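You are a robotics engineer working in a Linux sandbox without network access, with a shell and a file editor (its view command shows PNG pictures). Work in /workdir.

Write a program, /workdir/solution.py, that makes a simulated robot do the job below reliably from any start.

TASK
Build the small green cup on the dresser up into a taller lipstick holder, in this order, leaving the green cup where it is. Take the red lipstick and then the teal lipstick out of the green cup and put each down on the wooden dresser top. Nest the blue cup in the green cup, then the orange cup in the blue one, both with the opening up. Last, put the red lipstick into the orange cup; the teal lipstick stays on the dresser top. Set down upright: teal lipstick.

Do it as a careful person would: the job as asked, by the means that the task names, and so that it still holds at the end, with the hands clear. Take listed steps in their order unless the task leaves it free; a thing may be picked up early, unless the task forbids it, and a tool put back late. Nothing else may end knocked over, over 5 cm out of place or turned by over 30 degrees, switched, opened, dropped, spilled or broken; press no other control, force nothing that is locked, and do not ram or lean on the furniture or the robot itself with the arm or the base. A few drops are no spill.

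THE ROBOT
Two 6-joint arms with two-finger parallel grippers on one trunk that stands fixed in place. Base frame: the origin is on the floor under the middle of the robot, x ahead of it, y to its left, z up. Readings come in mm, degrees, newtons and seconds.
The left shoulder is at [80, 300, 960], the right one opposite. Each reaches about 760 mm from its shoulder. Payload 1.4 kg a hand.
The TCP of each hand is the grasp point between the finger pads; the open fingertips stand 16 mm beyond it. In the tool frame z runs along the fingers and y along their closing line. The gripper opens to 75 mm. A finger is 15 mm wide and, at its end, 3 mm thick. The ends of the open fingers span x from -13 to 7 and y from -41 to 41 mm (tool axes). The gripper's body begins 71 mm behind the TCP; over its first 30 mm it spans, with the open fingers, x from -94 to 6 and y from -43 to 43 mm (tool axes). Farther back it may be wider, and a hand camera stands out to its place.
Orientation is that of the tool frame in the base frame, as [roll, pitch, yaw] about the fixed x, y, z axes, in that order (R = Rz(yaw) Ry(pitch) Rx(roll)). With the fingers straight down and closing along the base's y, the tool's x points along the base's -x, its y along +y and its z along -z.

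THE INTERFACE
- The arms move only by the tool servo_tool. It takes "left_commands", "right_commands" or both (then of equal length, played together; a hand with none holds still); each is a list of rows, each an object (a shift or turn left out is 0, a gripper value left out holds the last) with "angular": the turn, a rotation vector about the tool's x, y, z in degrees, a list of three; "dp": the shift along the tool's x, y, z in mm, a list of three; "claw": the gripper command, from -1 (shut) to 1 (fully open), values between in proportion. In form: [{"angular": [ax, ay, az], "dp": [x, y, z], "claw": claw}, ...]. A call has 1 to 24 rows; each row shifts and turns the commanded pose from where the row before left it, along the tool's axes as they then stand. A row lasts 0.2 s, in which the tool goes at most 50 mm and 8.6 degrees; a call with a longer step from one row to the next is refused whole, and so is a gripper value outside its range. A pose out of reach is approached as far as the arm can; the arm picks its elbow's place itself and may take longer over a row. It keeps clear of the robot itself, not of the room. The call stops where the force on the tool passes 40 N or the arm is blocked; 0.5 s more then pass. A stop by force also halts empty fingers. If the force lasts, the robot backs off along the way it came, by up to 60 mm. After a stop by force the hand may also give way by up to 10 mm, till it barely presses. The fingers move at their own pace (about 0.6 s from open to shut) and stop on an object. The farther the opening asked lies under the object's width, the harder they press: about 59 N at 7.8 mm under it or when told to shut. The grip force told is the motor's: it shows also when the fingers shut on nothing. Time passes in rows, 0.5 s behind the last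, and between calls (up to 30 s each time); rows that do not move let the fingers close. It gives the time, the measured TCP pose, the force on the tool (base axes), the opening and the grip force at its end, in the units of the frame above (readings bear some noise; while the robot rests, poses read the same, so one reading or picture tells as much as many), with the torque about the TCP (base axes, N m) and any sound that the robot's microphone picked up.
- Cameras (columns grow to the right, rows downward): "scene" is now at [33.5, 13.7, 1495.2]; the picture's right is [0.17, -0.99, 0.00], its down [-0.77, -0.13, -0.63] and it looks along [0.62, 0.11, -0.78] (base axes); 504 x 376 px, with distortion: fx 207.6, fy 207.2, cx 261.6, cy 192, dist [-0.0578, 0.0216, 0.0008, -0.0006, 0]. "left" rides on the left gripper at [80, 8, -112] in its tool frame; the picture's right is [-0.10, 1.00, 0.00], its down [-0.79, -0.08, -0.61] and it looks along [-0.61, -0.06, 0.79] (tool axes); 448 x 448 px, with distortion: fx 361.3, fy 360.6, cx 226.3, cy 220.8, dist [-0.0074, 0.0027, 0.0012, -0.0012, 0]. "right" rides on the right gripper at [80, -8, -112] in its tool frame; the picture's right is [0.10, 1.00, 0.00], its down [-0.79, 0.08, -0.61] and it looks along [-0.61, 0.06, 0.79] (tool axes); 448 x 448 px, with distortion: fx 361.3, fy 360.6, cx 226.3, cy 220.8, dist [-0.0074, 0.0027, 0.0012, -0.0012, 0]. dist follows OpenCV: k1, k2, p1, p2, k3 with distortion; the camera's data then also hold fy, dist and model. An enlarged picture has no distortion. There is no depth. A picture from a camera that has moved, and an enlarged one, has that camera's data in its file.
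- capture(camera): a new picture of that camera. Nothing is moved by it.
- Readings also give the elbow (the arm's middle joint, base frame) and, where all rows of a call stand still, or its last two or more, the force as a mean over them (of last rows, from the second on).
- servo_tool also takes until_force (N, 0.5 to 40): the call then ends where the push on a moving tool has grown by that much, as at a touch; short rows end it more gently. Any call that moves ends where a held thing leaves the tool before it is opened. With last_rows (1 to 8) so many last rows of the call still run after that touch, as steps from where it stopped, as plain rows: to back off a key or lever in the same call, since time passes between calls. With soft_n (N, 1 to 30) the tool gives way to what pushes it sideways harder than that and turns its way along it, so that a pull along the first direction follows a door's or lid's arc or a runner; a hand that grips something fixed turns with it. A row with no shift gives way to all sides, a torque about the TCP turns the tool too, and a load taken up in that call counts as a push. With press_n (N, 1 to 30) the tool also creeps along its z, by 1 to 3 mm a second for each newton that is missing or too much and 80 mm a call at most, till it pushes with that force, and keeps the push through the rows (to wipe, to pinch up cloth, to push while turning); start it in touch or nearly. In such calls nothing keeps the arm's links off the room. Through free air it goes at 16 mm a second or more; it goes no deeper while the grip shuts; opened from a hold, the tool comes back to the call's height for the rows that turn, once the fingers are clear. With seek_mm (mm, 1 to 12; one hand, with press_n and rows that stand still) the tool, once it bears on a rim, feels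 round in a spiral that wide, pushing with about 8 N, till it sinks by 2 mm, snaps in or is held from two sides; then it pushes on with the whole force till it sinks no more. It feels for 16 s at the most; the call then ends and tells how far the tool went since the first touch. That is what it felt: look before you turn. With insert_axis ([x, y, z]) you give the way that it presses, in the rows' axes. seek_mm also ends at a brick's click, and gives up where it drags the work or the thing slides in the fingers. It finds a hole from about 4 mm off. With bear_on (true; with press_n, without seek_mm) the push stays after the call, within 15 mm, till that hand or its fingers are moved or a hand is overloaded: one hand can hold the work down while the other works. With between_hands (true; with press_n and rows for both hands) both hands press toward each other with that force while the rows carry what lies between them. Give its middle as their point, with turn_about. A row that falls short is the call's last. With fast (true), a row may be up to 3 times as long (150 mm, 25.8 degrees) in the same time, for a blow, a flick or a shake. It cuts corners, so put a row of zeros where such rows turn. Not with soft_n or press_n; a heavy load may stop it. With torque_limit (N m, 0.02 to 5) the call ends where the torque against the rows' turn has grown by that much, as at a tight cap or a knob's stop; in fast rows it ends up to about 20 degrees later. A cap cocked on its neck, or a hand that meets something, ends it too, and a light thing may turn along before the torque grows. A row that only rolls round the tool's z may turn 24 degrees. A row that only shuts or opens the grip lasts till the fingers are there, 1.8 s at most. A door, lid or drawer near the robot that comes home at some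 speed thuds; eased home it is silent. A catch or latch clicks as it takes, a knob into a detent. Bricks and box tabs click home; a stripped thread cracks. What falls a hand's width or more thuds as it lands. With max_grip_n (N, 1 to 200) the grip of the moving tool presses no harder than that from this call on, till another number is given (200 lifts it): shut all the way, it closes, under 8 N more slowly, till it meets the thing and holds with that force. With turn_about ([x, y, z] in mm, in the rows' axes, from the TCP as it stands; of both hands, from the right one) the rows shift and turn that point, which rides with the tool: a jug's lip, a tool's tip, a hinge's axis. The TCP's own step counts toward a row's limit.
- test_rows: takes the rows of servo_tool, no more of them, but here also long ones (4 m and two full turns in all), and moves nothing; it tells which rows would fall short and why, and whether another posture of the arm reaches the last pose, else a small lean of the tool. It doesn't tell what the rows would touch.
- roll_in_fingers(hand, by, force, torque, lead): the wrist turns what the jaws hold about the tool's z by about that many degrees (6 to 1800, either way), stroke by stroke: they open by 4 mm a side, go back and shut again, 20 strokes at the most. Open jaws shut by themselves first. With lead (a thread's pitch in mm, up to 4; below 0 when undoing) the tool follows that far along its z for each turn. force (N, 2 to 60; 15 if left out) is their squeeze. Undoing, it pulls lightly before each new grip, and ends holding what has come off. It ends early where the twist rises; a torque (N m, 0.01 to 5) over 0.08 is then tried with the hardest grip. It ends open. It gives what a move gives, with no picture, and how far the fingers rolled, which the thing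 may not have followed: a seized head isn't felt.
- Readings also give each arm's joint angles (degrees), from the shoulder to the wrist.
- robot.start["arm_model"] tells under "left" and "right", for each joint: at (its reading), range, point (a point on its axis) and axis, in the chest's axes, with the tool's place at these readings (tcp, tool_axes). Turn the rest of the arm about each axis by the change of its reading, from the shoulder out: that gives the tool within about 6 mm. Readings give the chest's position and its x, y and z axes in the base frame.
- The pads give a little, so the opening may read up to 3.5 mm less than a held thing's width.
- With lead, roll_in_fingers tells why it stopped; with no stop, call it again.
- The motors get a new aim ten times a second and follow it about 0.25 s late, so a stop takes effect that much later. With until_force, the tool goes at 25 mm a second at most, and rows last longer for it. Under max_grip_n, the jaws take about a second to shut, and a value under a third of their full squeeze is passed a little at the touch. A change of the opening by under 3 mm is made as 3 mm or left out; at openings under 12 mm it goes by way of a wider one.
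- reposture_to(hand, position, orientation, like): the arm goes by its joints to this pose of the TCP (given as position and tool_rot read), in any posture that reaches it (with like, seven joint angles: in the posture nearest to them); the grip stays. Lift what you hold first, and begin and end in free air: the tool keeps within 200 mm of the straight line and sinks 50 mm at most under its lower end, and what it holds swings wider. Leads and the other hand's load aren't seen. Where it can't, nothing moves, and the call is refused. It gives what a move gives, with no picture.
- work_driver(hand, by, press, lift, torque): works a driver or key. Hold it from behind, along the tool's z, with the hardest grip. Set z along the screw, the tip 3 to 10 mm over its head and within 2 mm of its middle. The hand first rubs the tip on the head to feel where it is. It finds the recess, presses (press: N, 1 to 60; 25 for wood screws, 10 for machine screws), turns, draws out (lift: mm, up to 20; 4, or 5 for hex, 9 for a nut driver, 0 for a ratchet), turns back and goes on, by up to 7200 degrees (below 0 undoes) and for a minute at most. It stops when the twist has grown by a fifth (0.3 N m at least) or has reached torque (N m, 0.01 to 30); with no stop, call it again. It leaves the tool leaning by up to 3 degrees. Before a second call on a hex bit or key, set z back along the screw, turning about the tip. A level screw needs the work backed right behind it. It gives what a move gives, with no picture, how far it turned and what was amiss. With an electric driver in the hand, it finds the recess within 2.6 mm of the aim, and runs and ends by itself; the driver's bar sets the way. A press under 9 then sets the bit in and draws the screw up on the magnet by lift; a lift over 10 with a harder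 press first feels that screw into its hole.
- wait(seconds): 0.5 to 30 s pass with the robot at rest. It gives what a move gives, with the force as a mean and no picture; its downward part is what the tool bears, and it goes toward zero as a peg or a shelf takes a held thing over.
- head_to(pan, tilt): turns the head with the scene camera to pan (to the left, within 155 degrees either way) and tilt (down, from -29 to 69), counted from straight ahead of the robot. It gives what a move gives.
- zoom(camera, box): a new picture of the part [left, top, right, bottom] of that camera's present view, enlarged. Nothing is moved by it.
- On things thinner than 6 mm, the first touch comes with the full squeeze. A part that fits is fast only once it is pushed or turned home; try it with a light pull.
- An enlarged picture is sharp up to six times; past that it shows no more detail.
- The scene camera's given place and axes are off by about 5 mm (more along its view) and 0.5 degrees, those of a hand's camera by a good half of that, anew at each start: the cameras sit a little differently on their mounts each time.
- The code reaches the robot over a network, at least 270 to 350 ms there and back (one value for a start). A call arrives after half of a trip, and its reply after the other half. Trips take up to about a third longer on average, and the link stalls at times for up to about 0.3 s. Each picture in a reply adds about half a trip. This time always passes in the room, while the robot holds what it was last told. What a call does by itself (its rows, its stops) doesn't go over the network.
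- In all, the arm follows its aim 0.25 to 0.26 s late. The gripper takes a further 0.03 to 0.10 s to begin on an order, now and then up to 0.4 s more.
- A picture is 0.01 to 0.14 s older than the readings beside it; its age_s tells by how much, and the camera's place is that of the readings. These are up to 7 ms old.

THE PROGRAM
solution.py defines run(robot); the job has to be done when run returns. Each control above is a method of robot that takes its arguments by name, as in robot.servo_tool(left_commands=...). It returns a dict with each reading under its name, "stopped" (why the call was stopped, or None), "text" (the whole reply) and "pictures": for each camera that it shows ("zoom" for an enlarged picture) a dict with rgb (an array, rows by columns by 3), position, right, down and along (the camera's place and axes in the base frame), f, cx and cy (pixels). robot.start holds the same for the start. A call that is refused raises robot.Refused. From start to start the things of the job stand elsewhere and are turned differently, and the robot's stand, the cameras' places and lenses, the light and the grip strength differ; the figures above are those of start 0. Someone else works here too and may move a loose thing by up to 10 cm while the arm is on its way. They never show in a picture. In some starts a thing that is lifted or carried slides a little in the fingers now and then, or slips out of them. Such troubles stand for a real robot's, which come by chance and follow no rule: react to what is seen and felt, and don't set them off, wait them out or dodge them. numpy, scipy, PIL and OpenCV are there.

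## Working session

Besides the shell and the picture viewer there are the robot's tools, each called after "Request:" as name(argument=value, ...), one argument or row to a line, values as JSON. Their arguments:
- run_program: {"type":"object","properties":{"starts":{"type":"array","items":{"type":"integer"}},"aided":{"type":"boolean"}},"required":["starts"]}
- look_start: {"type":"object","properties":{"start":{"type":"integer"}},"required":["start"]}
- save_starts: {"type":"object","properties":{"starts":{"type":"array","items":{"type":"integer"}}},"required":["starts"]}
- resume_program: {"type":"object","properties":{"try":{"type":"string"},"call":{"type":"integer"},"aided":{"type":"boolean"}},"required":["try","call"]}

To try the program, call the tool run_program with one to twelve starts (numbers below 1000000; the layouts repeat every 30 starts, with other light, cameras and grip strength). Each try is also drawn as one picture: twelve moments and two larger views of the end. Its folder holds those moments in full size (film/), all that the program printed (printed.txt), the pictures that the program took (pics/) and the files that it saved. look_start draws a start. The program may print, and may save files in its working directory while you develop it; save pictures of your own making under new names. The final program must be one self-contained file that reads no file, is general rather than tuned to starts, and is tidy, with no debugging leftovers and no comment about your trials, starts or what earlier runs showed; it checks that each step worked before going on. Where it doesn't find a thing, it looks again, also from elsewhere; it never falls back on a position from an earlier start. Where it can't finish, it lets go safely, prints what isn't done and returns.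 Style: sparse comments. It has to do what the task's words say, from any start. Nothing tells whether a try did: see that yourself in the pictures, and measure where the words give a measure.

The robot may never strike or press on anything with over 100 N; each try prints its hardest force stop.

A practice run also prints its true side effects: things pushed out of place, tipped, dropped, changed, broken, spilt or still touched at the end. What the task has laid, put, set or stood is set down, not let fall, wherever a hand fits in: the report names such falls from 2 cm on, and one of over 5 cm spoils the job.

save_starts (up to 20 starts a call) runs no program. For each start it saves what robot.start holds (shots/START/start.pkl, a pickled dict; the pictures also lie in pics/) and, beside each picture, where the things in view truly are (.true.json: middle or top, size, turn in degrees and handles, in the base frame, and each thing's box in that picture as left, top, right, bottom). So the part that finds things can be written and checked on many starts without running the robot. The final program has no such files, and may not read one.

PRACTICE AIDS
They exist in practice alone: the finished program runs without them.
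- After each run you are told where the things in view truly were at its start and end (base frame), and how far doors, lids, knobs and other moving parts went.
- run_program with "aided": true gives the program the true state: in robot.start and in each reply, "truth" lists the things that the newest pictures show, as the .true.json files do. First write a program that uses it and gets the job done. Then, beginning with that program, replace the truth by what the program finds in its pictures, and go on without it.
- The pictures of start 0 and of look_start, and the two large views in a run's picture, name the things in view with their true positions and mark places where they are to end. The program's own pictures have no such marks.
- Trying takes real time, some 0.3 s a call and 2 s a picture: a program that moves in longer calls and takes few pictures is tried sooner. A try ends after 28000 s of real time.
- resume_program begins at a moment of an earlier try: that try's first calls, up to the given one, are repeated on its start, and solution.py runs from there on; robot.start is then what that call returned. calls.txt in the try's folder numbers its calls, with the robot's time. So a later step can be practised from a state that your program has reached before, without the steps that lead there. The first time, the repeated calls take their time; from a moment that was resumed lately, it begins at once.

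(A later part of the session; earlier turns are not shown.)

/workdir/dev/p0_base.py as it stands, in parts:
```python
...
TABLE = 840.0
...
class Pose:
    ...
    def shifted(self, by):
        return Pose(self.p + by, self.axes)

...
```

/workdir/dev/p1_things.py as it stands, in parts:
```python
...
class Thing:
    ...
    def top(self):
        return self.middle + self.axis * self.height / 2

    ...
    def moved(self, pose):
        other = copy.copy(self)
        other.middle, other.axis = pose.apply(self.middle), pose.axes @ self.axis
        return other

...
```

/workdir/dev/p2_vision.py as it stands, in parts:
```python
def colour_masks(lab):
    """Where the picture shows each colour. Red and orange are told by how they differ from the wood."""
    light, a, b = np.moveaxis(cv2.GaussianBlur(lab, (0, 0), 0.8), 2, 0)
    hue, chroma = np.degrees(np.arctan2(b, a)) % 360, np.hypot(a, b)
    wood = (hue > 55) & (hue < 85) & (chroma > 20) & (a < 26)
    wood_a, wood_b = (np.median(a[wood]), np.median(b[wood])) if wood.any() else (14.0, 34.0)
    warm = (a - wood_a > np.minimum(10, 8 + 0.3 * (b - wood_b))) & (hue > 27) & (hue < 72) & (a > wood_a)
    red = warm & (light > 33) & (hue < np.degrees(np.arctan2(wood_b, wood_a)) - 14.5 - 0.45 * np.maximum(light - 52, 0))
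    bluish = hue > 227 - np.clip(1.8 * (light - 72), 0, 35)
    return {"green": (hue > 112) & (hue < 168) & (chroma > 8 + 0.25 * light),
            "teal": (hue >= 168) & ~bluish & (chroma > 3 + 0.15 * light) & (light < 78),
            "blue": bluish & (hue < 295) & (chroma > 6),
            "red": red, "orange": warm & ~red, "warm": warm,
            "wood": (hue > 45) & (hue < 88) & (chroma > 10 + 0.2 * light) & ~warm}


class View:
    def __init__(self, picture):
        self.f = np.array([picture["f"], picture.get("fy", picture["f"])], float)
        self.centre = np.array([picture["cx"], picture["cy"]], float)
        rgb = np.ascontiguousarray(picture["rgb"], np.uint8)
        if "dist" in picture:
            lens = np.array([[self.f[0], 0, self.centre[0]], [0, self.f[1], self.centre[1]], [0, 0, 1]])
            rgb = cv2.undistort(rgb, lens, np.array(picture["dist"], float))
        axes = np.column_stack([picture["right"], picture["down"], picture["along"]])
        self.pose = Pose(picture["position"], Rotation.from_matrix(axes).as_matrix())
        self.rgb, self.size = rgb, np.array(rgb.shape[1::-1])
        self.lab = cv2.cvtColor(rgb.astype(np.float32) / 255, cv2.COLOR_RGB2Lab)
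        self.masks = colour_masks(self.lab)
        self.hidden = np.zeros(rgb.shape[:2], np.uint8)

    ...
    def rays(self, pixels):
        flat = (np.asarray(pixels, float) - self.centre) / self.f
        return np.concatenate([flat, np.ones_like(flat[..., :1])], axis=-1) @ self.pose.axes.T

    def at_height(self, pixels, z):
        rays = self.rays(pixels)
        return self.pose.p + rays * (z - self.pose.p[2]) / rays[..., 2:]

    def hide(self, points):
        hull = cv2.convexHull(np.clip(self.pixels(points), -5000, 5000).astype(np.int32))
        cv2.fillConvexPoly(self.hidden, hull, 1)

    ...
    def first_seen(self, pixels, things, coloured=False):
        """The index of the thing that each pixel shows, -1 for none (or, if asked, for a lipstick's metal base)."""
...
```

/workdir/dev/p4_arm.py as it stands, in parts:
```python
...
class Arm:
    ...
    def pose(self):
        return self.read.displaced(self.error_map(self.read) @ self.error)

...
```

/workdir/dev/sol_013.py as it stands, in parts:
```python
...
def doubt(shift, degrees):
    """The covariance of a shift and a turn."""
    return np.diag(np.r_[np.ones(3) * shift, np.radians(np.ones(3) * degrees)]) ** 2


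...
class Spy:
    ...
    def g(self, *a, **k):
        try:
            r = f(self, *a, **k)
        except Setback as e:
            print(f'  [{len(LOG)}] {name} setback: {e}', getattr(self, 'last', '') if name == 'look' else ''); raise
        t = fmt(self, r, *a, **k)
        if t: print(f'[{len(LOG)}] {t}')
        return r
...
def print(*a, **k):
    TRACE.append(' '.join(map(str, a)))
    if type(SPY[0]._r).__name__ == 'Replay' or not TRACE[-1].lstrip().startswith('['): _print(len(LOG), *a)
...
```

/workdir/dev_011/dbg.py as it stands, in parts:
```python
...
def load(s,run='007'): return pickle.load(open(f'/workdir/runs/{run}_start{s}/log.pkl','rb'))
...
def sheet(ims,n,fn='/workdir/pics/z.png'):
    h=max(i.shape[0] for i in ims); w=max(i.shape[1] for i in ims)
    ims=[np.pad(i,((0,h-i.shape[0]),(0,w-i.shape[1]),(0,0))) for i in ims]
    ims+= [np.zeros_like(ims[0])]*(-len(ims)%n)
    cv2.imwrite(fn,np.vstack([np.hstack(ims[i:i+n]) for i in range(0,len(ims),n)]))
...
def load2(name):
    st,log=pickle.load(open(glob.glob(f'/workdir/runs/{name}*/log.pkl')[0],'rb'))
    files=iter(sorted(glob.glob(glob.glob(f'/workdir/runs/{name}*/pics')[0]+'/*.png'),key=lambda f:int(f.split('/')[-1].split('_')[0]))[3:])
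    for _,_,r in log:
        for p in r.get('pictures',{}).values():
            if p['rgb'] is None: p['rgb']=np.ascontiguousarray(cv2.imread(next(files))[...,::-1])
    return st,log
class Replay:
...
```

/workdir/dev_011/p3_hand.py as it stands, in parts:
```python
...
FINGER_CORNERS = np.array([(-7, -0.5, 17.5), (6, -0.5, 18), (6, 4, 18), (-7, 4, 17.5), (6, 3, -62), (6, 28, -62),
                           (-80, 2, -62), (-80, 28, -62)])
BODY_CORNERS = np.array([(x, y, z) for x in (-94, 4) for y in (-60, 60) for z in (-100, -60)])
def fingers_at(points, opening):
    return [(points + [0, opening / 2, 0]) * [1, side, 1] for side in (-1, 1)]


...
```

View /workdir/pics/z.png

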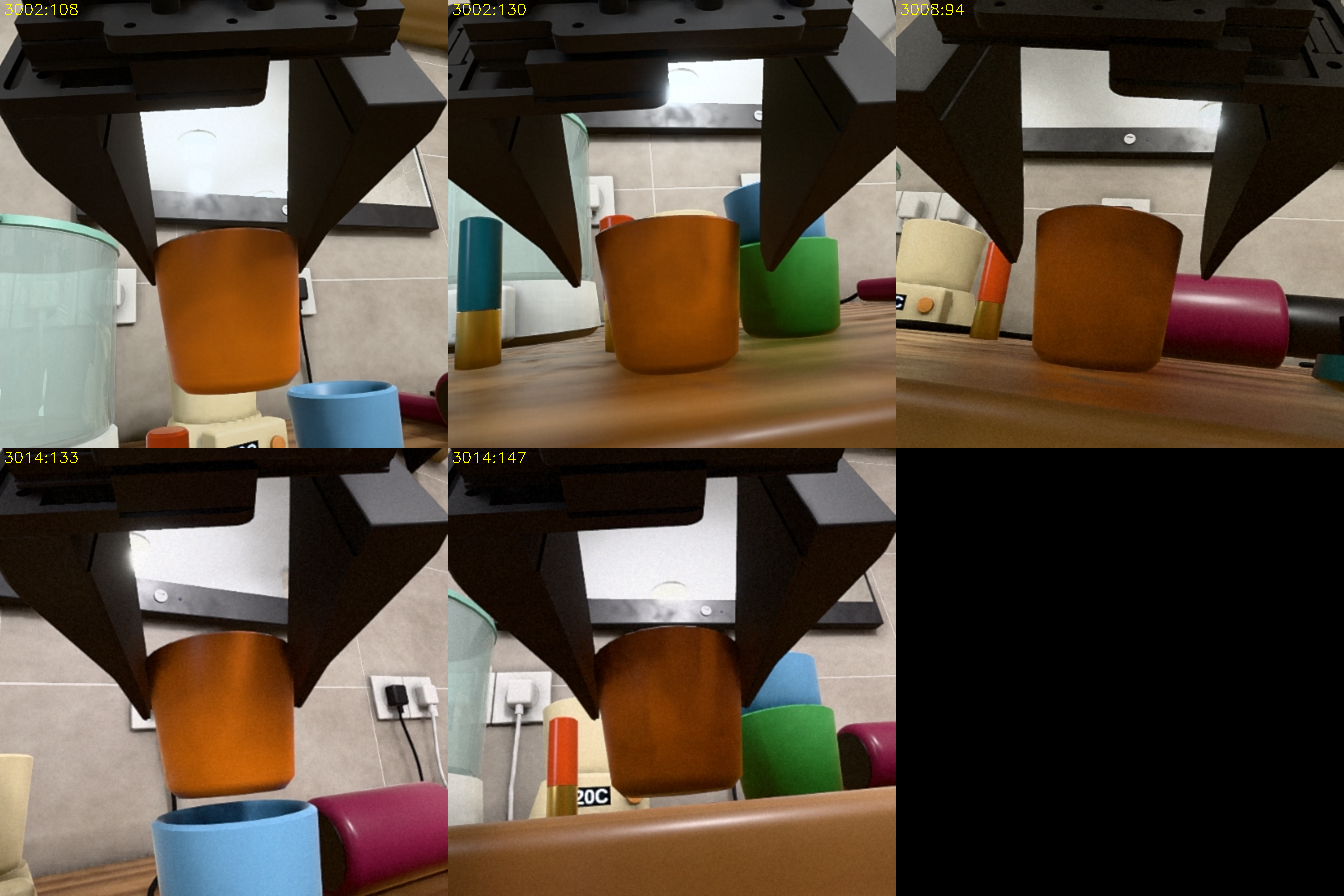

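```bash
cd /workdir/dev; cat > t19.py <<'E'
# replay a run with a frozen library; dump the inputs and results of every look and survey
import sys,pickle,glob,copy,numpy as np,types
import dbg
src=open(sys.argv[1]).read().split('# ---- dev only')[0]
def flat(t): return None if t is None else dict(name=t.name,middle=t.middle.copy(),axis=t.axis.copy(),doubt=t.doubt.copy(),holder=t.holder)
def fp(P): return None if P is None else (P.p.copy(),P.axes.copy())
for d in sorted(glob.glob('/workdir/runs/'+sys.argv[2]+'*/log.pkl'))[int(sys.argv[3])::2]:
    name=d.split('/')[-2]; g={}; exec(src,g)
    R=dbg.Replay(name); out=[]
    look0=g['Arm'].look
    def state(a,things): return dict(error=a.error.copy(),error_doubt=a.error_doubt.copy(),last_look=fp(a.last_look),mount=fp(a.mount),opening=a.opening,held=flat(a.held),things=[flat(t) for t in things],pose=fp(a.pose))
    def look(a,things,focus=()):
        rec=dict(kind='look',n=R.n,side=a.side,before=state(a,things),focus=[t.name for t in focus],result='setback'); out.append(rec)
        try:
            rec['result']=look0(a,things,focus); return rec['result']
        finally: rec['after']=state(a,things)
    g['Arm'].look=look
    sv0=g['Head'].survey
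    def survey(h,exp):
        rec=dict(kind='survey',n=R.n,before=[flat(t) for t in exp.values()]); out.append(rec)
        r=sv0(h,exp); rec['end']=R.n; rec['after']=[flat(t) for t in r[0].values()]; rec['shift']=h.shift.copy(); rec['edge']=r[1].edge; return r
    g['Head'].survey=survey
    try: g['run'](R)
    except dbg.Replay.End as e: print(name,e)
    print(name,R.n,len(R.log),len(out),flush=True)
    pickle.dump(out,open(f'/workdir/runs/{name}/looks.pkl','wb'))
E
export OMP_NUM_THREADS=1 OPENBLAS_NUM_THREADS=1; (python3 t19.py sol_013.py 013 0 > /tmp/a0 2>&1 &  python3 t19.py sol_013.py 013 1 > /tmp/a1 2>&1; wait); grep -v Looking /tmp/a0 /tmp/a1
```

```text
/tmp/a0:013_start3000 143 143 39
/tmp/a0:013_start3008 156 156 46
/tmp/a0:013_start3010 146 146 41
/tmp/a0:013_start3012 154 154 42
/tmp/a0:013_start3014 222 222 63
/tmp/a0:013_start3023 153 153 42
/tmp/a1:013_start3002 187 187 54
/tmp/a1:013_start3009 182 182 12
/tmp/a1:013_start3011 141 141 42
/tmp/a1:013_start3013 373 373 30
/tmp/a1:013_start3016 172 172 49
/tmp/a1:013_start3026 148 148 41
```

```bash
cd /workdir/dev; cat >> dbg.py <<'E'
def unflat(d):
    if d is None: return None
    t=Thing(d['name'],d['middle'],d['axis']); t.doubt=d['doubt']; t.holder=d['holder']; return t
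def looks(name): return pickle.load(open(f'/workdir/runs/{name}/looks.pkl','rb'))
E
cat > t20.py <<'E'
from dbg import *
data=[]
for d in sorted(glob.glob('/workdir/runs/013*/looks.pkl')):
    name=d.split('/')[-2]; st,log=load2(name); L=looks(name)
    for rec in L:
        views=[]
        if rec['kind']=='look':
            if rec['result'] is not True or name=='013_start3013': continue
            a=rec['after']; v=View(log[rec['n']][2]['pictures'][rec['side']]); v.pose=Pose(*a['mount'])
            for c in [*fingers_at(FINGER_CORNERS,a['opening']),BODY_CORNERS]: v.hide(c)
            P=Pose(*a['pose']); v.pose=P@v.pose
            th=[unflat(t) for t in a['things']]+([unflat(a['held']).moved(P)] if a['held'] else [])
            views=[(rec['side'],v,th)]
        else:
            edge=rec['edge']; th=[unflat(t) for t in rec['after']]
            for i in range(rec['n'],rec['end']):
                if log[i][0]=='zoom':
                    v=View(log[i][2]['pictures']['zoom']); v.pose=v.pose.shifted(rec['shift']); views.append(('scene',v,th))
            if name in('013_start3013','013_start3009'): views=views[:4] if rec['n']<10 else []
        for cam,v,th in views:
            g=np.stack(np.meshgrid(np.arange(0,v.size[0],3),np.arange(0,v.size[1],3)),-1)
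            seen=v.first_seen(g,th,coloured=True); solid=v.first_seen(g,th)
            rgb=cv2.GaussianBlur(v.rgb.astype(np.float32),(0,0),0.8)[::3,::3]; ok=v.hidden[::3,::3]==0
            ok=ndimage.binary_erosion(ok,iterations=2)
            for i,t in enumerate(th):
                m=ndimage.binary_erosion(seen==i,iterations=2 if cam!='scene' or v.f[0]>800 else 1)&ok
                if m.any(): data.append((name,cam,rec['n'],t.name,rgb[m]))
            free=ndimage.binary_erosion(solid<0,iterations=4)&ok
            p=v.at_height(g,TABLE); down=v.rays(g)[...,2]<0
            w=free&down&(p[...,0]>edge+8)&(p[...,0]<edge+150)&(np.abs(p[...,1])<200)
            if w.any(): data.append((name,cam,rec['n'],'wood',rgb[w][::3]))
            data.append((name,cam,rec['n'],'other',rgb[free&~w][::10]))
pickle.dump(data,open('/workdir/colours.pkl','wb'))
print(len(data))
E
python3 t20.py; cat > t21.py <<'E'
import pickle,numpy as np,cv2
D=pickle.load(open('/workdir/colours.pkl','rb'))
def feat(c):
    l=np.log(c+8); return np.c_[l[:,0]-l[:,1],l[:,2]-l[:,1]]
keys=sorted({(d[0],d[1]) for d in D},key=lambda k:k[::-1])
for k in keys:
    s=f'{k[0][-4:]} {k[1]:6}'
    for n in('wood','orange','red','green','blue','teal'):
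        c=[d[4] for d in D if d[:2]==k and d[3]==n]
        s+=f' {n} '+(' '.join(f'{v:5.2f}' for v in np.median(feat(np.vstack(c)),0)) if c else '    -     -')
    print(s)
E
python3 t21.py
```

```text
2995
3000 left   wood  0.39 -0.58 orange  0.71 -1.88 red  1.07 -1.35 green -0.74 -1.17 blue -0.39  0.18 teal -1.29  0.06
3002 left   wood  0.28 -0.47 orange  0.66 -1.78 red  0.99 -1.28 green -0.75 -1.07 blue -0.43  0.21 teal -1.35  0.10
3008 left   wood  0.30 -0.53 orange  0.66 -1.84 red  0.99 -1.61 green -0.78 -1.12 blue -0.43  0.16 teal -1.43  0.04
3010 left   wood  0.35 -0.43 orange  0.68 -1.35 red  1.04 -1.09 green -0.64 -0.76 blue -0.35  0.19 teal -1.22  0.07
3011 left   wood  0.33 -0.58 orange  0.64 -1.57 red  0.98 -1.35 green -0.74 -0.82 blue -0.41  0.18 teal -1.90  0.05
3012 left   wood  0.30 -0.44 orange  0.67 -1.87 red  1.01 -1.31 green -0.98 -0.83 blue -0.54  0.25 teal -1.43  0.13
3014 left   wood  0.29 -0.34 orange  0.69 -1.68 red  1.03 -1.09 green -0.77 -0.90 blue -0.41  0.22 teal -1.25  0.11
3016 left   wood  0.28 -0.32 orange  0.66 -1.59 red  0.98 -0.90 green -0.76 -0.95 blue -0.42  0.21 teal -1.19  0.10
3023 left   wood  0.27 -0.40 orange  0.65 -1.77 red  1.00 -1.22 green -0.81 -1.14 blue -0.50  0.21 teal -1.38  0.09
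3026 left   wood  0.28 -0.43 orange  0.63 -1.67 red  1.00 -1.20 green -0.87 -0.98 blue -0.49  0.24 teal -1.61  0.12
3008 right  wood  0.26 -0.42 orange  0.70 -1.71 red  1.01 -1.14 green -0.71 -1.43 blue -0.41  0.16 teal -1.50  0.04
3011 right  wood  0.35 -0.62 orange  0.67 -1.92 red  1.02 -1.53 green -0.86 -1.14 blue -0.46  0.20 teal -1.32  0.02
3012 right  wood  0.33 -0.50 orange  0.66 -1.80 red  1.05 -1.16 green -1.13 -0.88 blue -0.49  0.24 teal     -     -
3016 right  wood  0.24 -0.24 orange  0.69 -1.89 red  1.01 -1.02 green -0.74 -1.08 blue -0.39  0.19 teal -0.86  0.08
3023 right  wood  0.29 -0.39 orange -0.80 -1.62 red  1.03 -1.47 green -0.71 -1.50 blue     -     - teal -1.05  0.01
3000 scene  wood  0.45 -0.67 orange  0.77 -1.84 red  1.11 -1.50 green -0.58 -0.99 blue -0.30  0.14 teal -1.18  0.02
3002 scene  wood  0.34 -0.47 orange  0.68 -1.35 red  0.98 -0.91 green -0.62 -0.77 blue -0.37  0.19 teal -1.07  0.07
3008 scene  wood  0.35 -0.57 orange  0.69 -1.49 red  0.98 -0.91 green -0.59 -0.90 blue -0.37  0.14 teal -1.09  0.01
3009 scene  wood  0.29 -0.51 orange  0.61 -1.00 red  0.91 -1.10 green -0.61 -0.83 blue     -     - teal -1.36  0.04
3010 scene  wood  0.33 -0.42 orange  0.65 -0.90 red  0.97 -0.76 green -0.59 -0.68 blue -0.36  0.20 teal -0.93  0.09
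3011 scene  wood  0.37 -0.56 orange  0.70 -1.71 red  1.02 -1.28 green -0.64 -0.87 blue -0.40  0.19 teal -1.25  0.08
3012 scene  wood  0.32 -0.43 orange  0.67 -1.62 red  1.01 -1.24 green -0.72 -0.64 blue -0.44  0.24 teal -1.27  0.14
3013 scene  wood  0.28 -0.31 orange  0.64 -1.33 red  0.92 -0.71 green -0.62 -0.61 blue     -     - teal -1.38  0.15
3014 scene  wood  0.35 -0.45 orange  0.69 -1.46 red  1.03 -1.24 green -0.65 -0.76 blue -0.37  0.22 teal -1.06  0.11
3016 scene  wood  0.37 -0.47 orange  0.70 -1.11 red  1.00 -0.81 green -0.57 -0.76 blue -0.31  0.15 teal -0.97  0.05
3023 scene  wood  0.36 -0.50 orange  0.69 -1.34 red  1.00 -0.89 green -0.57 -0.79 blue -0.34  0.16 teal -1.04  0.05
3026 scene  wood  0.30 -0.50 orange  0.64 -1.57 red  0.98 -1.52 green -0.79 -0.84 blue -0.45  0.21 teal -1.24  0.11
```

```bash
cd /workdir/dev; cat > t22.py <<'E'
import pickle,numpy as np,cv2
D=pickle.load(open('/workdir/colours.pkl','rb'))
def feat(c):
    l=np.log(c+8); return np.c_[l[:,0]-l[:,1],l[:,2]-l[:,1],c.max(1)]
col=dict(other=(110,110,110),wood=(0,200,200),orange=(0,128,255),red=(60,60,255),green=(0,220,0),blue=(255,150,60),teal=(200,200,0))
rows=[]
for camsel in (('left','right'),('scene',)):
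    ims=[]
    for lo,hi in((15,70),(70,140),(140,225),(225,256)):
        S=110; im=np.zeros((440,440,3),np.float32); best=np.zeros((440,440))
        for n in col:
            F=np.vstack([feat(d[4][::max(1,len(d[4])//300)]) for d in D if d[1] in camsel and d[3]==n]); F=F[(F[:,2]>=lo)&(F[:,2]<hi)]
            H=np.histogram2d(0.9-F[:,1],F[:,0]+2.2,bins=440,range=[[0,4],[0,4]])[0]
            H=cv2.GaussianBlur(H,(0,0),1.2); w=np.log1p(H*8)*(0.6 if n=='other' else 1)
            m=w>best; im[m]=np.array(col[n])*np.clip(w[m]/3,0,1)[:,None]; best=np.maximum(best,w)
        im=im.astype(np.uint8)
        for u in np.arange(-2,1.8,.5):
            x=int((u+2.2)*S); cv2.line(im,(x,0),(x,440),(90,90,90) if u else (200,200,200),1); cv2.putText(im,str(u),(x-10,435),0,.35,(255,255,255))
        for v in np.arange(-3,.9,.5):
            y=int((.9-v)*S); cv2.line(im,(0,y),(440,y),(90,90,90) if v else (200,200,200),1); cv2.putText(im,str(v),(0,y),0,.35,(255,255,255))
        cv2.putText(im,f'{camsel[0]} {lo}-{hi}',(40,14),0,.5,(255,255,255)); ims.append(im)
    rows.append(np.hstack(ims))
cv2.imwrite('/workdir/pics/z.png',np.vstack(rows))
E
python3 t22.py
```

```text
(no output)
```

View /workdir/pics/z.png

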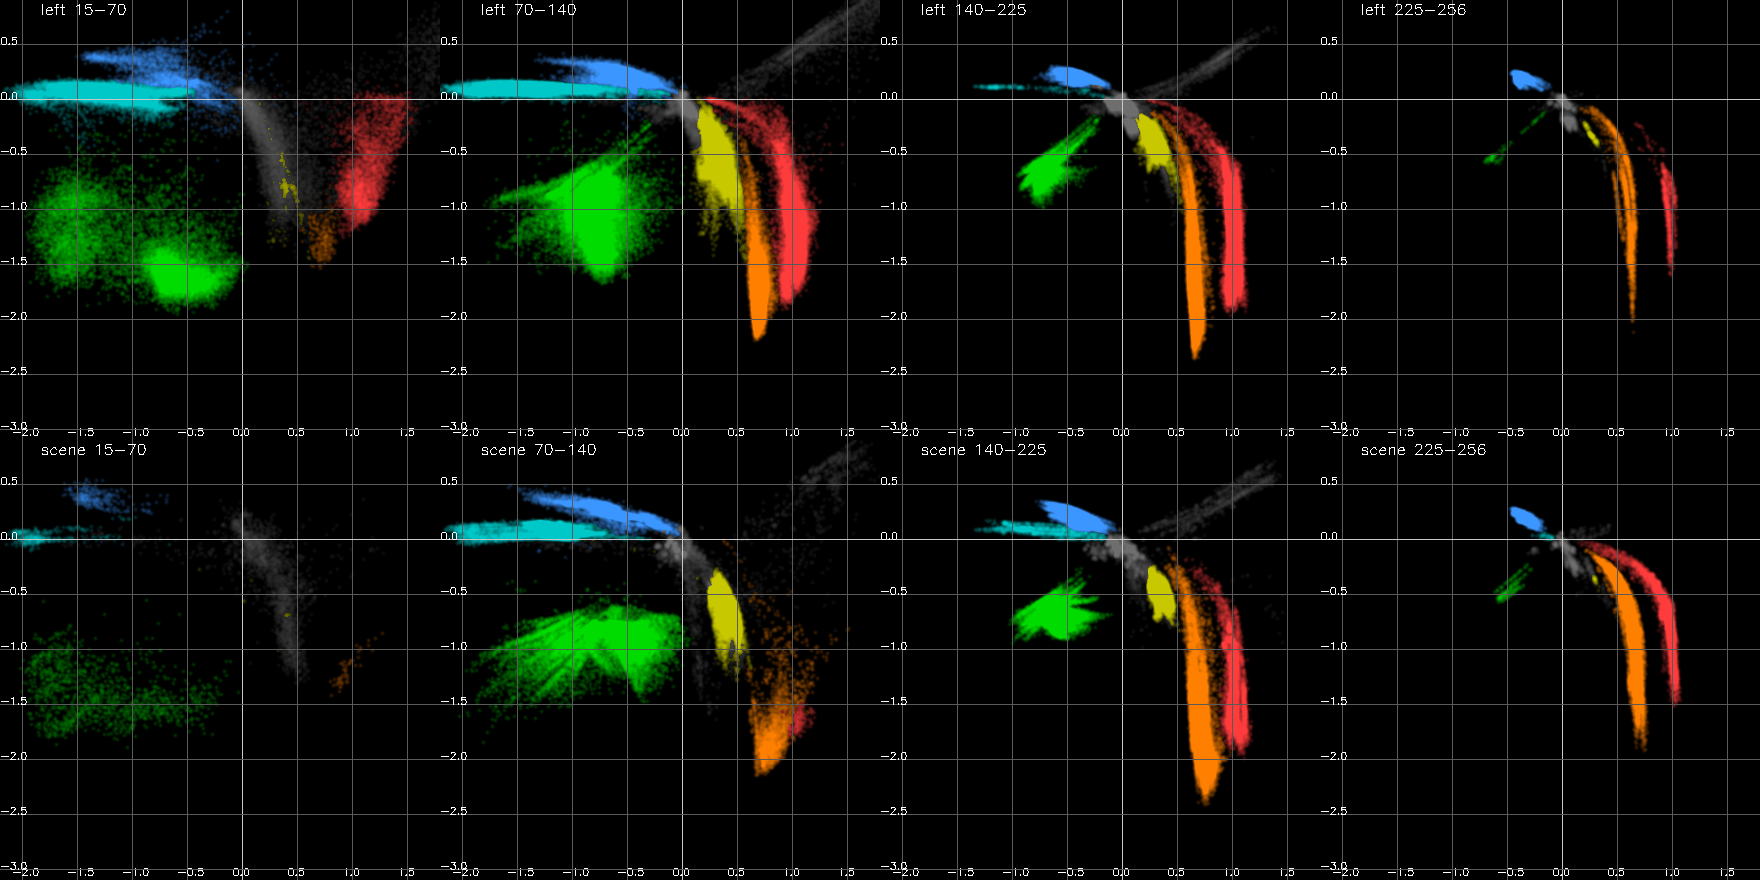

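```bash
cd /workdir/dev; cat > t23.py <<'E'
import pickle,numpy as np,cv2
D=pickle.load(open('/workdir/colours.pkl','rb'))
def lin(c): return ((c+10)/265)**2.2
wood={}
for d in D:
    if d[1]=='scene' and d[3]=='wood' and d[0] not in wood: wood[d[0]]=np.median(lin(d[4]),0)
W=np.median([w/w[1] for w in wood.values()],0); print(W)
def hsv(c,g):
    h=cv2.cvtColor((lin(c)/g).astype(np.float32)[None],cv2.COLOR_RGB2HSV)[0]; h[:,0]=(h[:,0]+30)%360-30; h[:,2]=c.max(1); return h
col=dict(other=(110,110,110),wood=(0,200,200),orange=(0,128,255),red=(60,60,255),green=(0,220,0),blue=(255,150,60),teal=(200,200,0))
rows=[]
for camsel,k in ((('left','right'),(0,0,0)),(('left','right'),(0.5,0,0.2)),(('scene',),(0,0,0)),(('scene',),(0.9,0,0.45))):
    ims=[]
    for lo,hi,hl,hh in((25,110,-15,45),(110,256,-15,45),(25,110,50,260),(110,256,50,260)):
        im=np.zeros((250,440,3),np.float32); best=np.zeros((250,440))
        for n in col:
            F=np.vstack([hsv(d[4][::max(1,len(d[4])//300)],(wood[d[0]]/wood[d[0]][1]/W)**k) for d in D if d[1] in camsel and d[3]==n and len(d[4])]); F=F[(F[:,2]>=lo)&(F[:,2]<hi)]
            H=np.histogram2d(1-F[:,1],F[:,0],bins=(250,440),range=[[0,1],[hl,hh]])[0]
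            H=cv2.GaussianBlur(H,(0,0),1.2); w=np.log1p(H*8)*(0.6 if n=='other' else 1)
            m=w>best; im[m]=np.array(col[n])*np.clip(w[m]/3,0,1)[:,None]; best=np.maximum(best,w)
        im=im.astype(np.uint8)
        for u in np.arange(hl,hh,5 if hl<0 else 20):
            x=int((u-hl)/(hh-hl)*440); cv2.line(im,(x,0),(x,440),(70,70,70),1); cv2.putText(im,str(u),(x-8,245),0,.35,(255,255,255))
        for v in (.2,.4,.6,.8):
            y=int((1-v)*250); cv2.line(im,(0,y),(440,y),(70,70,70),1); cv2.putText(im,str(v),(0,y),0,.35,(255,255,255))
        cv2.putText(im,f'{camsel[0]} {lo}-{hi} {k}',(200,225),0,.4,(255,255,255)); ims.append(im)
    rows.append(np.hstack(ims))
cv2.imwrite('/workdir/pics/z.png',np.vstack(rows))
E
python3 t23.py
```

```text
[2.1497521  1.         0.32689643]
```

View /workdir/pics/z.png

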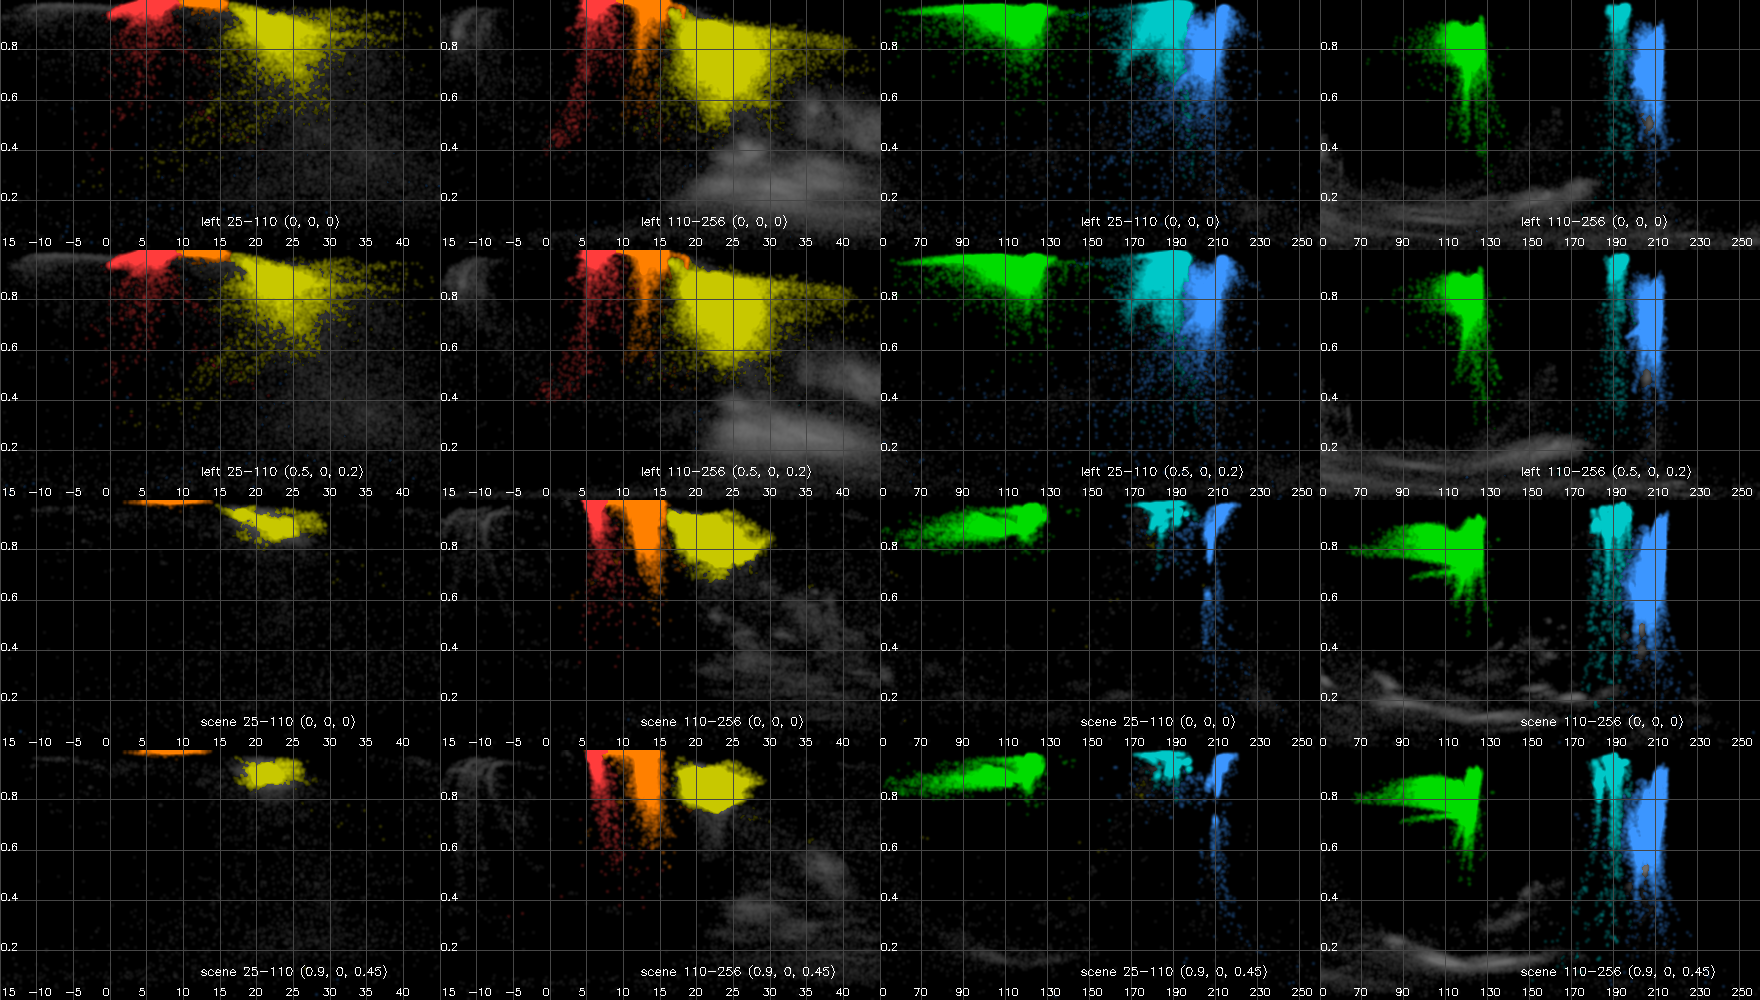

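```bash
cd /workdir/dev; python3 - <<'E'
import re
s=open('p2_vision.py').read()
a=s.index('def colour_masks'); b=s.index('class View')
s=s[:a]+'''# Hue from and to, and the least saturation, of each colour in linear light, where sheen leaves the hue alone.
COLOURS = {"red": (-2, 9.7, 0.5), "orange": (9.7, 16.7, 0.55), "warm": (-2, 16.7, 0.55), "wood": (15, 38, 0.6),
           "green": (60, 142, 0.5), "teal": (163, 197, 0.42), "blue": (197, 230, 0.36)}
WOOD = np.array([2.15, 1.0, 0.327])


def linear(rgb):
    return ((cv2.GaussianBlur(rgb.astype(np.float32), (0, 0), 0.8) + 10) / 265) ** 2.2


def colour_masks(light):
    hue, saturation, value = cv2.split(cv2.cvtColor(light.astype(np.float32), cv2.COLOR_RGB2HSV))
    hue = (hue + 30) % 360 - 30
    masks = {name: (hue > low) & (hue <= high) & (saturation > least) & (value > 0.01)
             for name, (low, high, least) in COLOURS.items()}
    shade = masks["red"] & (value < 0.25) & (hue > 4)
    return {**masks, "red": masks["red"] & ~shade, "orange": masks["orange"] | shade}


def colour_cast(rgb):
    """The tint of light and camera, judged by the wood of the dresser top."""
    light = linear(rgb)
    wood = np.median(light[colour_masks(light)["wood"]], axis=0)
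    return (wood / wood[1] / WOOD) ** [0.9, 0, 0.45]


'''+s[b:]
s=s.replace('def __init__(self, picture):','def __init__(self, picture, cast=1.0):').replace('self.masks = colour_masks(self.lab)','self.masks = colour_masks(linear(rgb) / cast)')
open('p2_vision.py','w').write(s)
E
cat > t24.py <<'E'
from dbg import *
col=dict(wood=(90,110,110),orange=(0,140,255),red=(0,0,255),green=(0,220,0),blue=(255,120,40),teal=(200,200,0))
ims=[]
for a in sys.argv[1:]:
    run,ns=a.split(':'); st,log=load2(run)
    first=next(l[2]['pictures']['zoom'] for l in log if l[0]=='zoom'); cast=colour_cast(first['rgb'])
    for n in ns.split(','):
        for cam,p in log[int(n)-1][2].get('pictures',{}).items():
            hand=cam in('left','right'); v=View(p,cast**(0.55 if hand else 1))
            m=np.zeros_like(v.rgb)
            for k,c in col.items(): m[v.masks[k]]=c
            for im in (v.rgb[...,::-1],m):
                im=np.ascontiguousarray(im[::-1,::-1] if hand else im); im=cv2.resize(im,None,fx=.6,fy=.6,interpolation=cv2.INTER_AREA)
                cv2.putText(im,run[-4:]+':'+n,(3,14),0,0.5,(0,255,255),1); ims.append(im)
sheet(ims,6)
E
python3 - <<'E'
from dbg import *
for r in('013_start3013','013_start3000','013_start3009'):
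    st,log=load2(r); print(r,[(i+1,l[0]) for i,l in enumerate(log) if l[0]=='zoom'][:40])
E
```

```text
013_start3013 [(6, 'zoom'), (7, 'zoom'), (8, 'zoom'), (9, 'zoom'), (10, 'zoom'), (11, 'zoom'), (15, 'zoom'), (16, 'zoom'), (17, 'zoom'), (18, 'zoom'), (19, 'zoom'), (23, 'zoom'), (24, 'zoom'), (25, 'zoom'), (26, 'zoom'), (36, 'zoom'), (37, 'zoom'), (38, 'zoom'), (39, 'zoom'), (40, 'zoom'), (41, 'zoom'), (42, 'zoom'), (46, 'zoom'), (47, 'zoom'), (48, 'zoom'), (49, 'zoom'), (50, 'zoom'), (54, 'zoom'), (55, 'zoom'), (56, 'zoom'), (57, 'zoom'), (72, 'zoom'), (73, 'zoom'), (74, 'zoom'), (75, 'zoom'), (76, 'zoom'), (77, 'zoom'), (78, 'zoom'), (82, 'zoom'), (83, 'zoom')]
013_start3000 [(6, 'zoom'), (7, 'zoom'), (8, 'zoom'), (9, 'zoom'), (32, 'zoom'), (33, 'zoom'), (34, 'zoom'), (35, 'zoom'), (61, 'zoom'), (62, 'zoom'), (63, 'zoom'), (64, 'zoom'), (89, 'zoom'), (90, 'zoom'), (91, 'zoom'), (115, 'zoom'), (116, 'zoom'), (142, 'zoom'), (143, 'zoom')]
013_start3009 [(6, 'zoom'), (7, 'zoom'), (8, 'zoom'), (12, 'zoom'), (16, 'zoom'), (17, 'zoom'), (21, 'zoom'), (22, 'zoom'), (23, 'zoom'), (27, 'zoom'), (31, 'zoom'), (32, 'zoom'), (36, 'zoom'), (37, 'zoom'), (38, 'zoom'), (42, 'zoom'), (46, 'zoom'), (47, 'zoom'), (51, 'zoom'), (52, 'zoom'), (53, 'zoom'), (57, 'zoom'), (61, 'zoom'), (62, 'zoom'), (66, 'zoom'), (67, 'zoom'), (68, 'zoom'), (72, 'zoom'), (76, 'zoom'), (77, 'zoom'), (81, 'zoom'), (82, 'zoom'), (83, 'zoom'), (87, 'zoom'), (91, 'zoom'), (92, 'zoom'), (96, 'zoom'), (97, 'zoom'), (98, 'zoom'), (102, 'zoom')]
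```

```bash
cd /workdir/dev; python3 t24.py 013_start3013:6,7,8 013_start3000:6,7,142,143 013_start3009:6 013_start3002:108,130,187 013_start3008:94 013_start3014:133,147,222
```

```text
(no output)
```

View /workdir/pics/z.png

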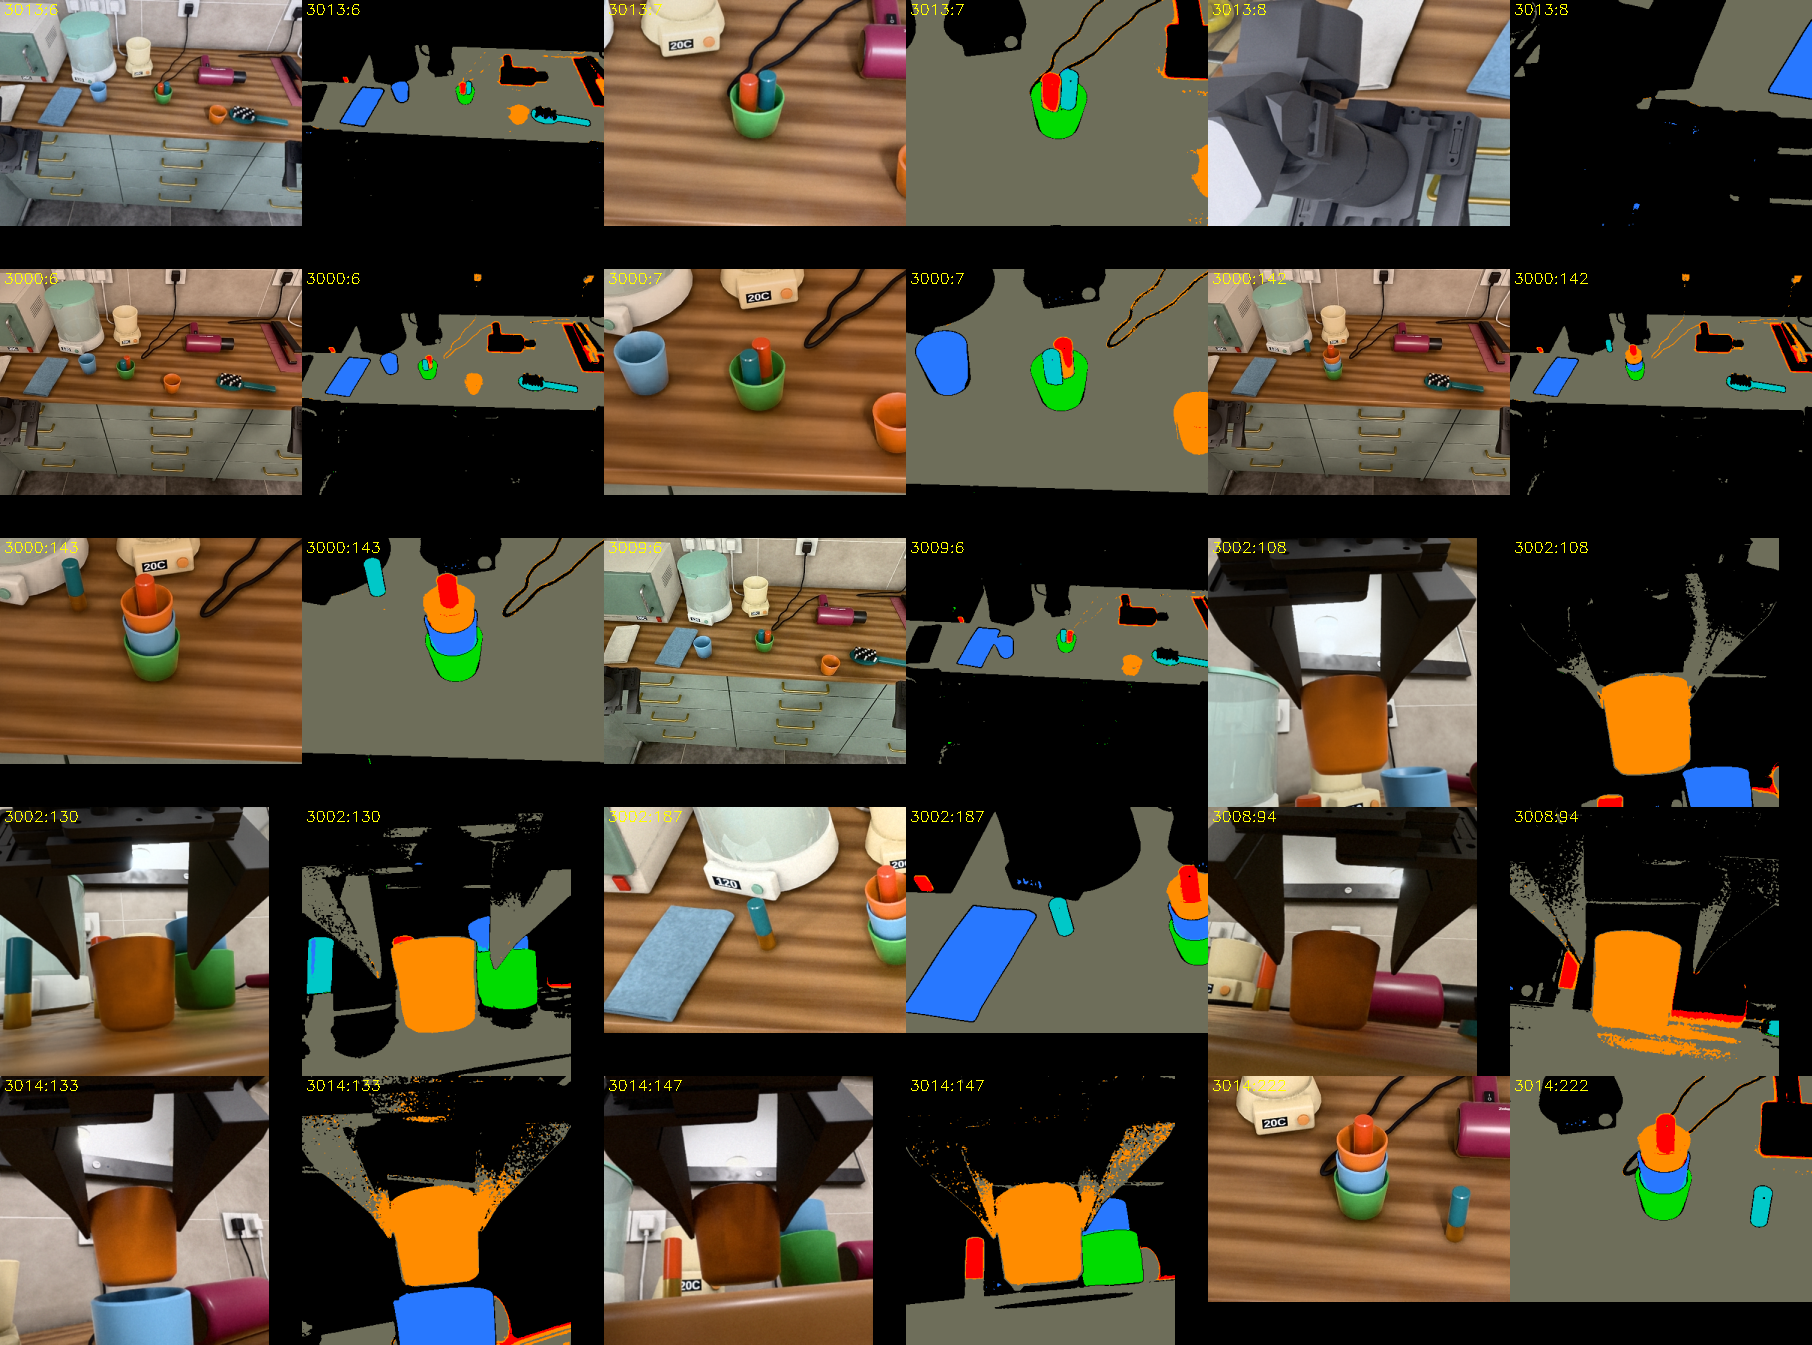

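```bash
cd /workdir/dev; cat > t25.py <<'E'
from dbg import *
ims=[]
for d in sorted(glob.glob('/workdir/runs/013_start*')):
    n=d.split('/')[-1]
    ov=cv2.imread(sorted(glob.glob(d+'/pics/*zoom*.png'))[0])[...,::-1]; sc=cv2.imread(d+'/pics/000_scene.png')
    if sc is None: print(sorted(glob.glob(d+'/pics/*'))[:6]); break
    print(n,colour_cast(ov).round(3),colour_cast(sc[...,::-1]).round(3))
    m=colour_masks(linear(ov)/colour_cast(ov))['wood']; L=cv2.cvtColor(ov.astype(np.float32)/255,cv2.COLOR_RGB2Lab)[...,0]
    m2=m&(L>0.62*np.median(L[m]))
    im=ov[...,::-1].copy(); im[m2]=(255,255,255); im[m&~m2]=(0,0,255); ims.append(im[30:250])
sheet(ims,3)
E
python3 t25.py
```

```text
013_start3000 [1.203 1.    0.869] [1.139 1.    0.896]
013_start3002 [1.032 1.    0.96 ] [0.993 1.    0.973]
013_start3008 [1.067 1.    0.843] [1.037 1.    0.843]
013_start3009 [0.947 1.    0.902] [0.93  1.    0.915]
013_start3010 [1.028 1.    1.014] [1.018 1.    1.02 ]
013_start3011 [1.092 1.    0.867] [1.058 1.    0.884]
013_start3012 [0.971 1.    1.058] [0.985 1.    1.023]
013_start3013 [0.92  1.    1.177] [0.913 1.    1.172]
013_start3014 [1.027 1.    1.048] [1.008 1.    1.054]
013_start3016 [1.041 1.    1.049] [1.044 1.    1.026]
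013_start3023 [1.063 1.    0.954] [1.083 1.    0.912]
013_start3026 [0.937 1.    1.   ] [0.946 1.    0.966]
```

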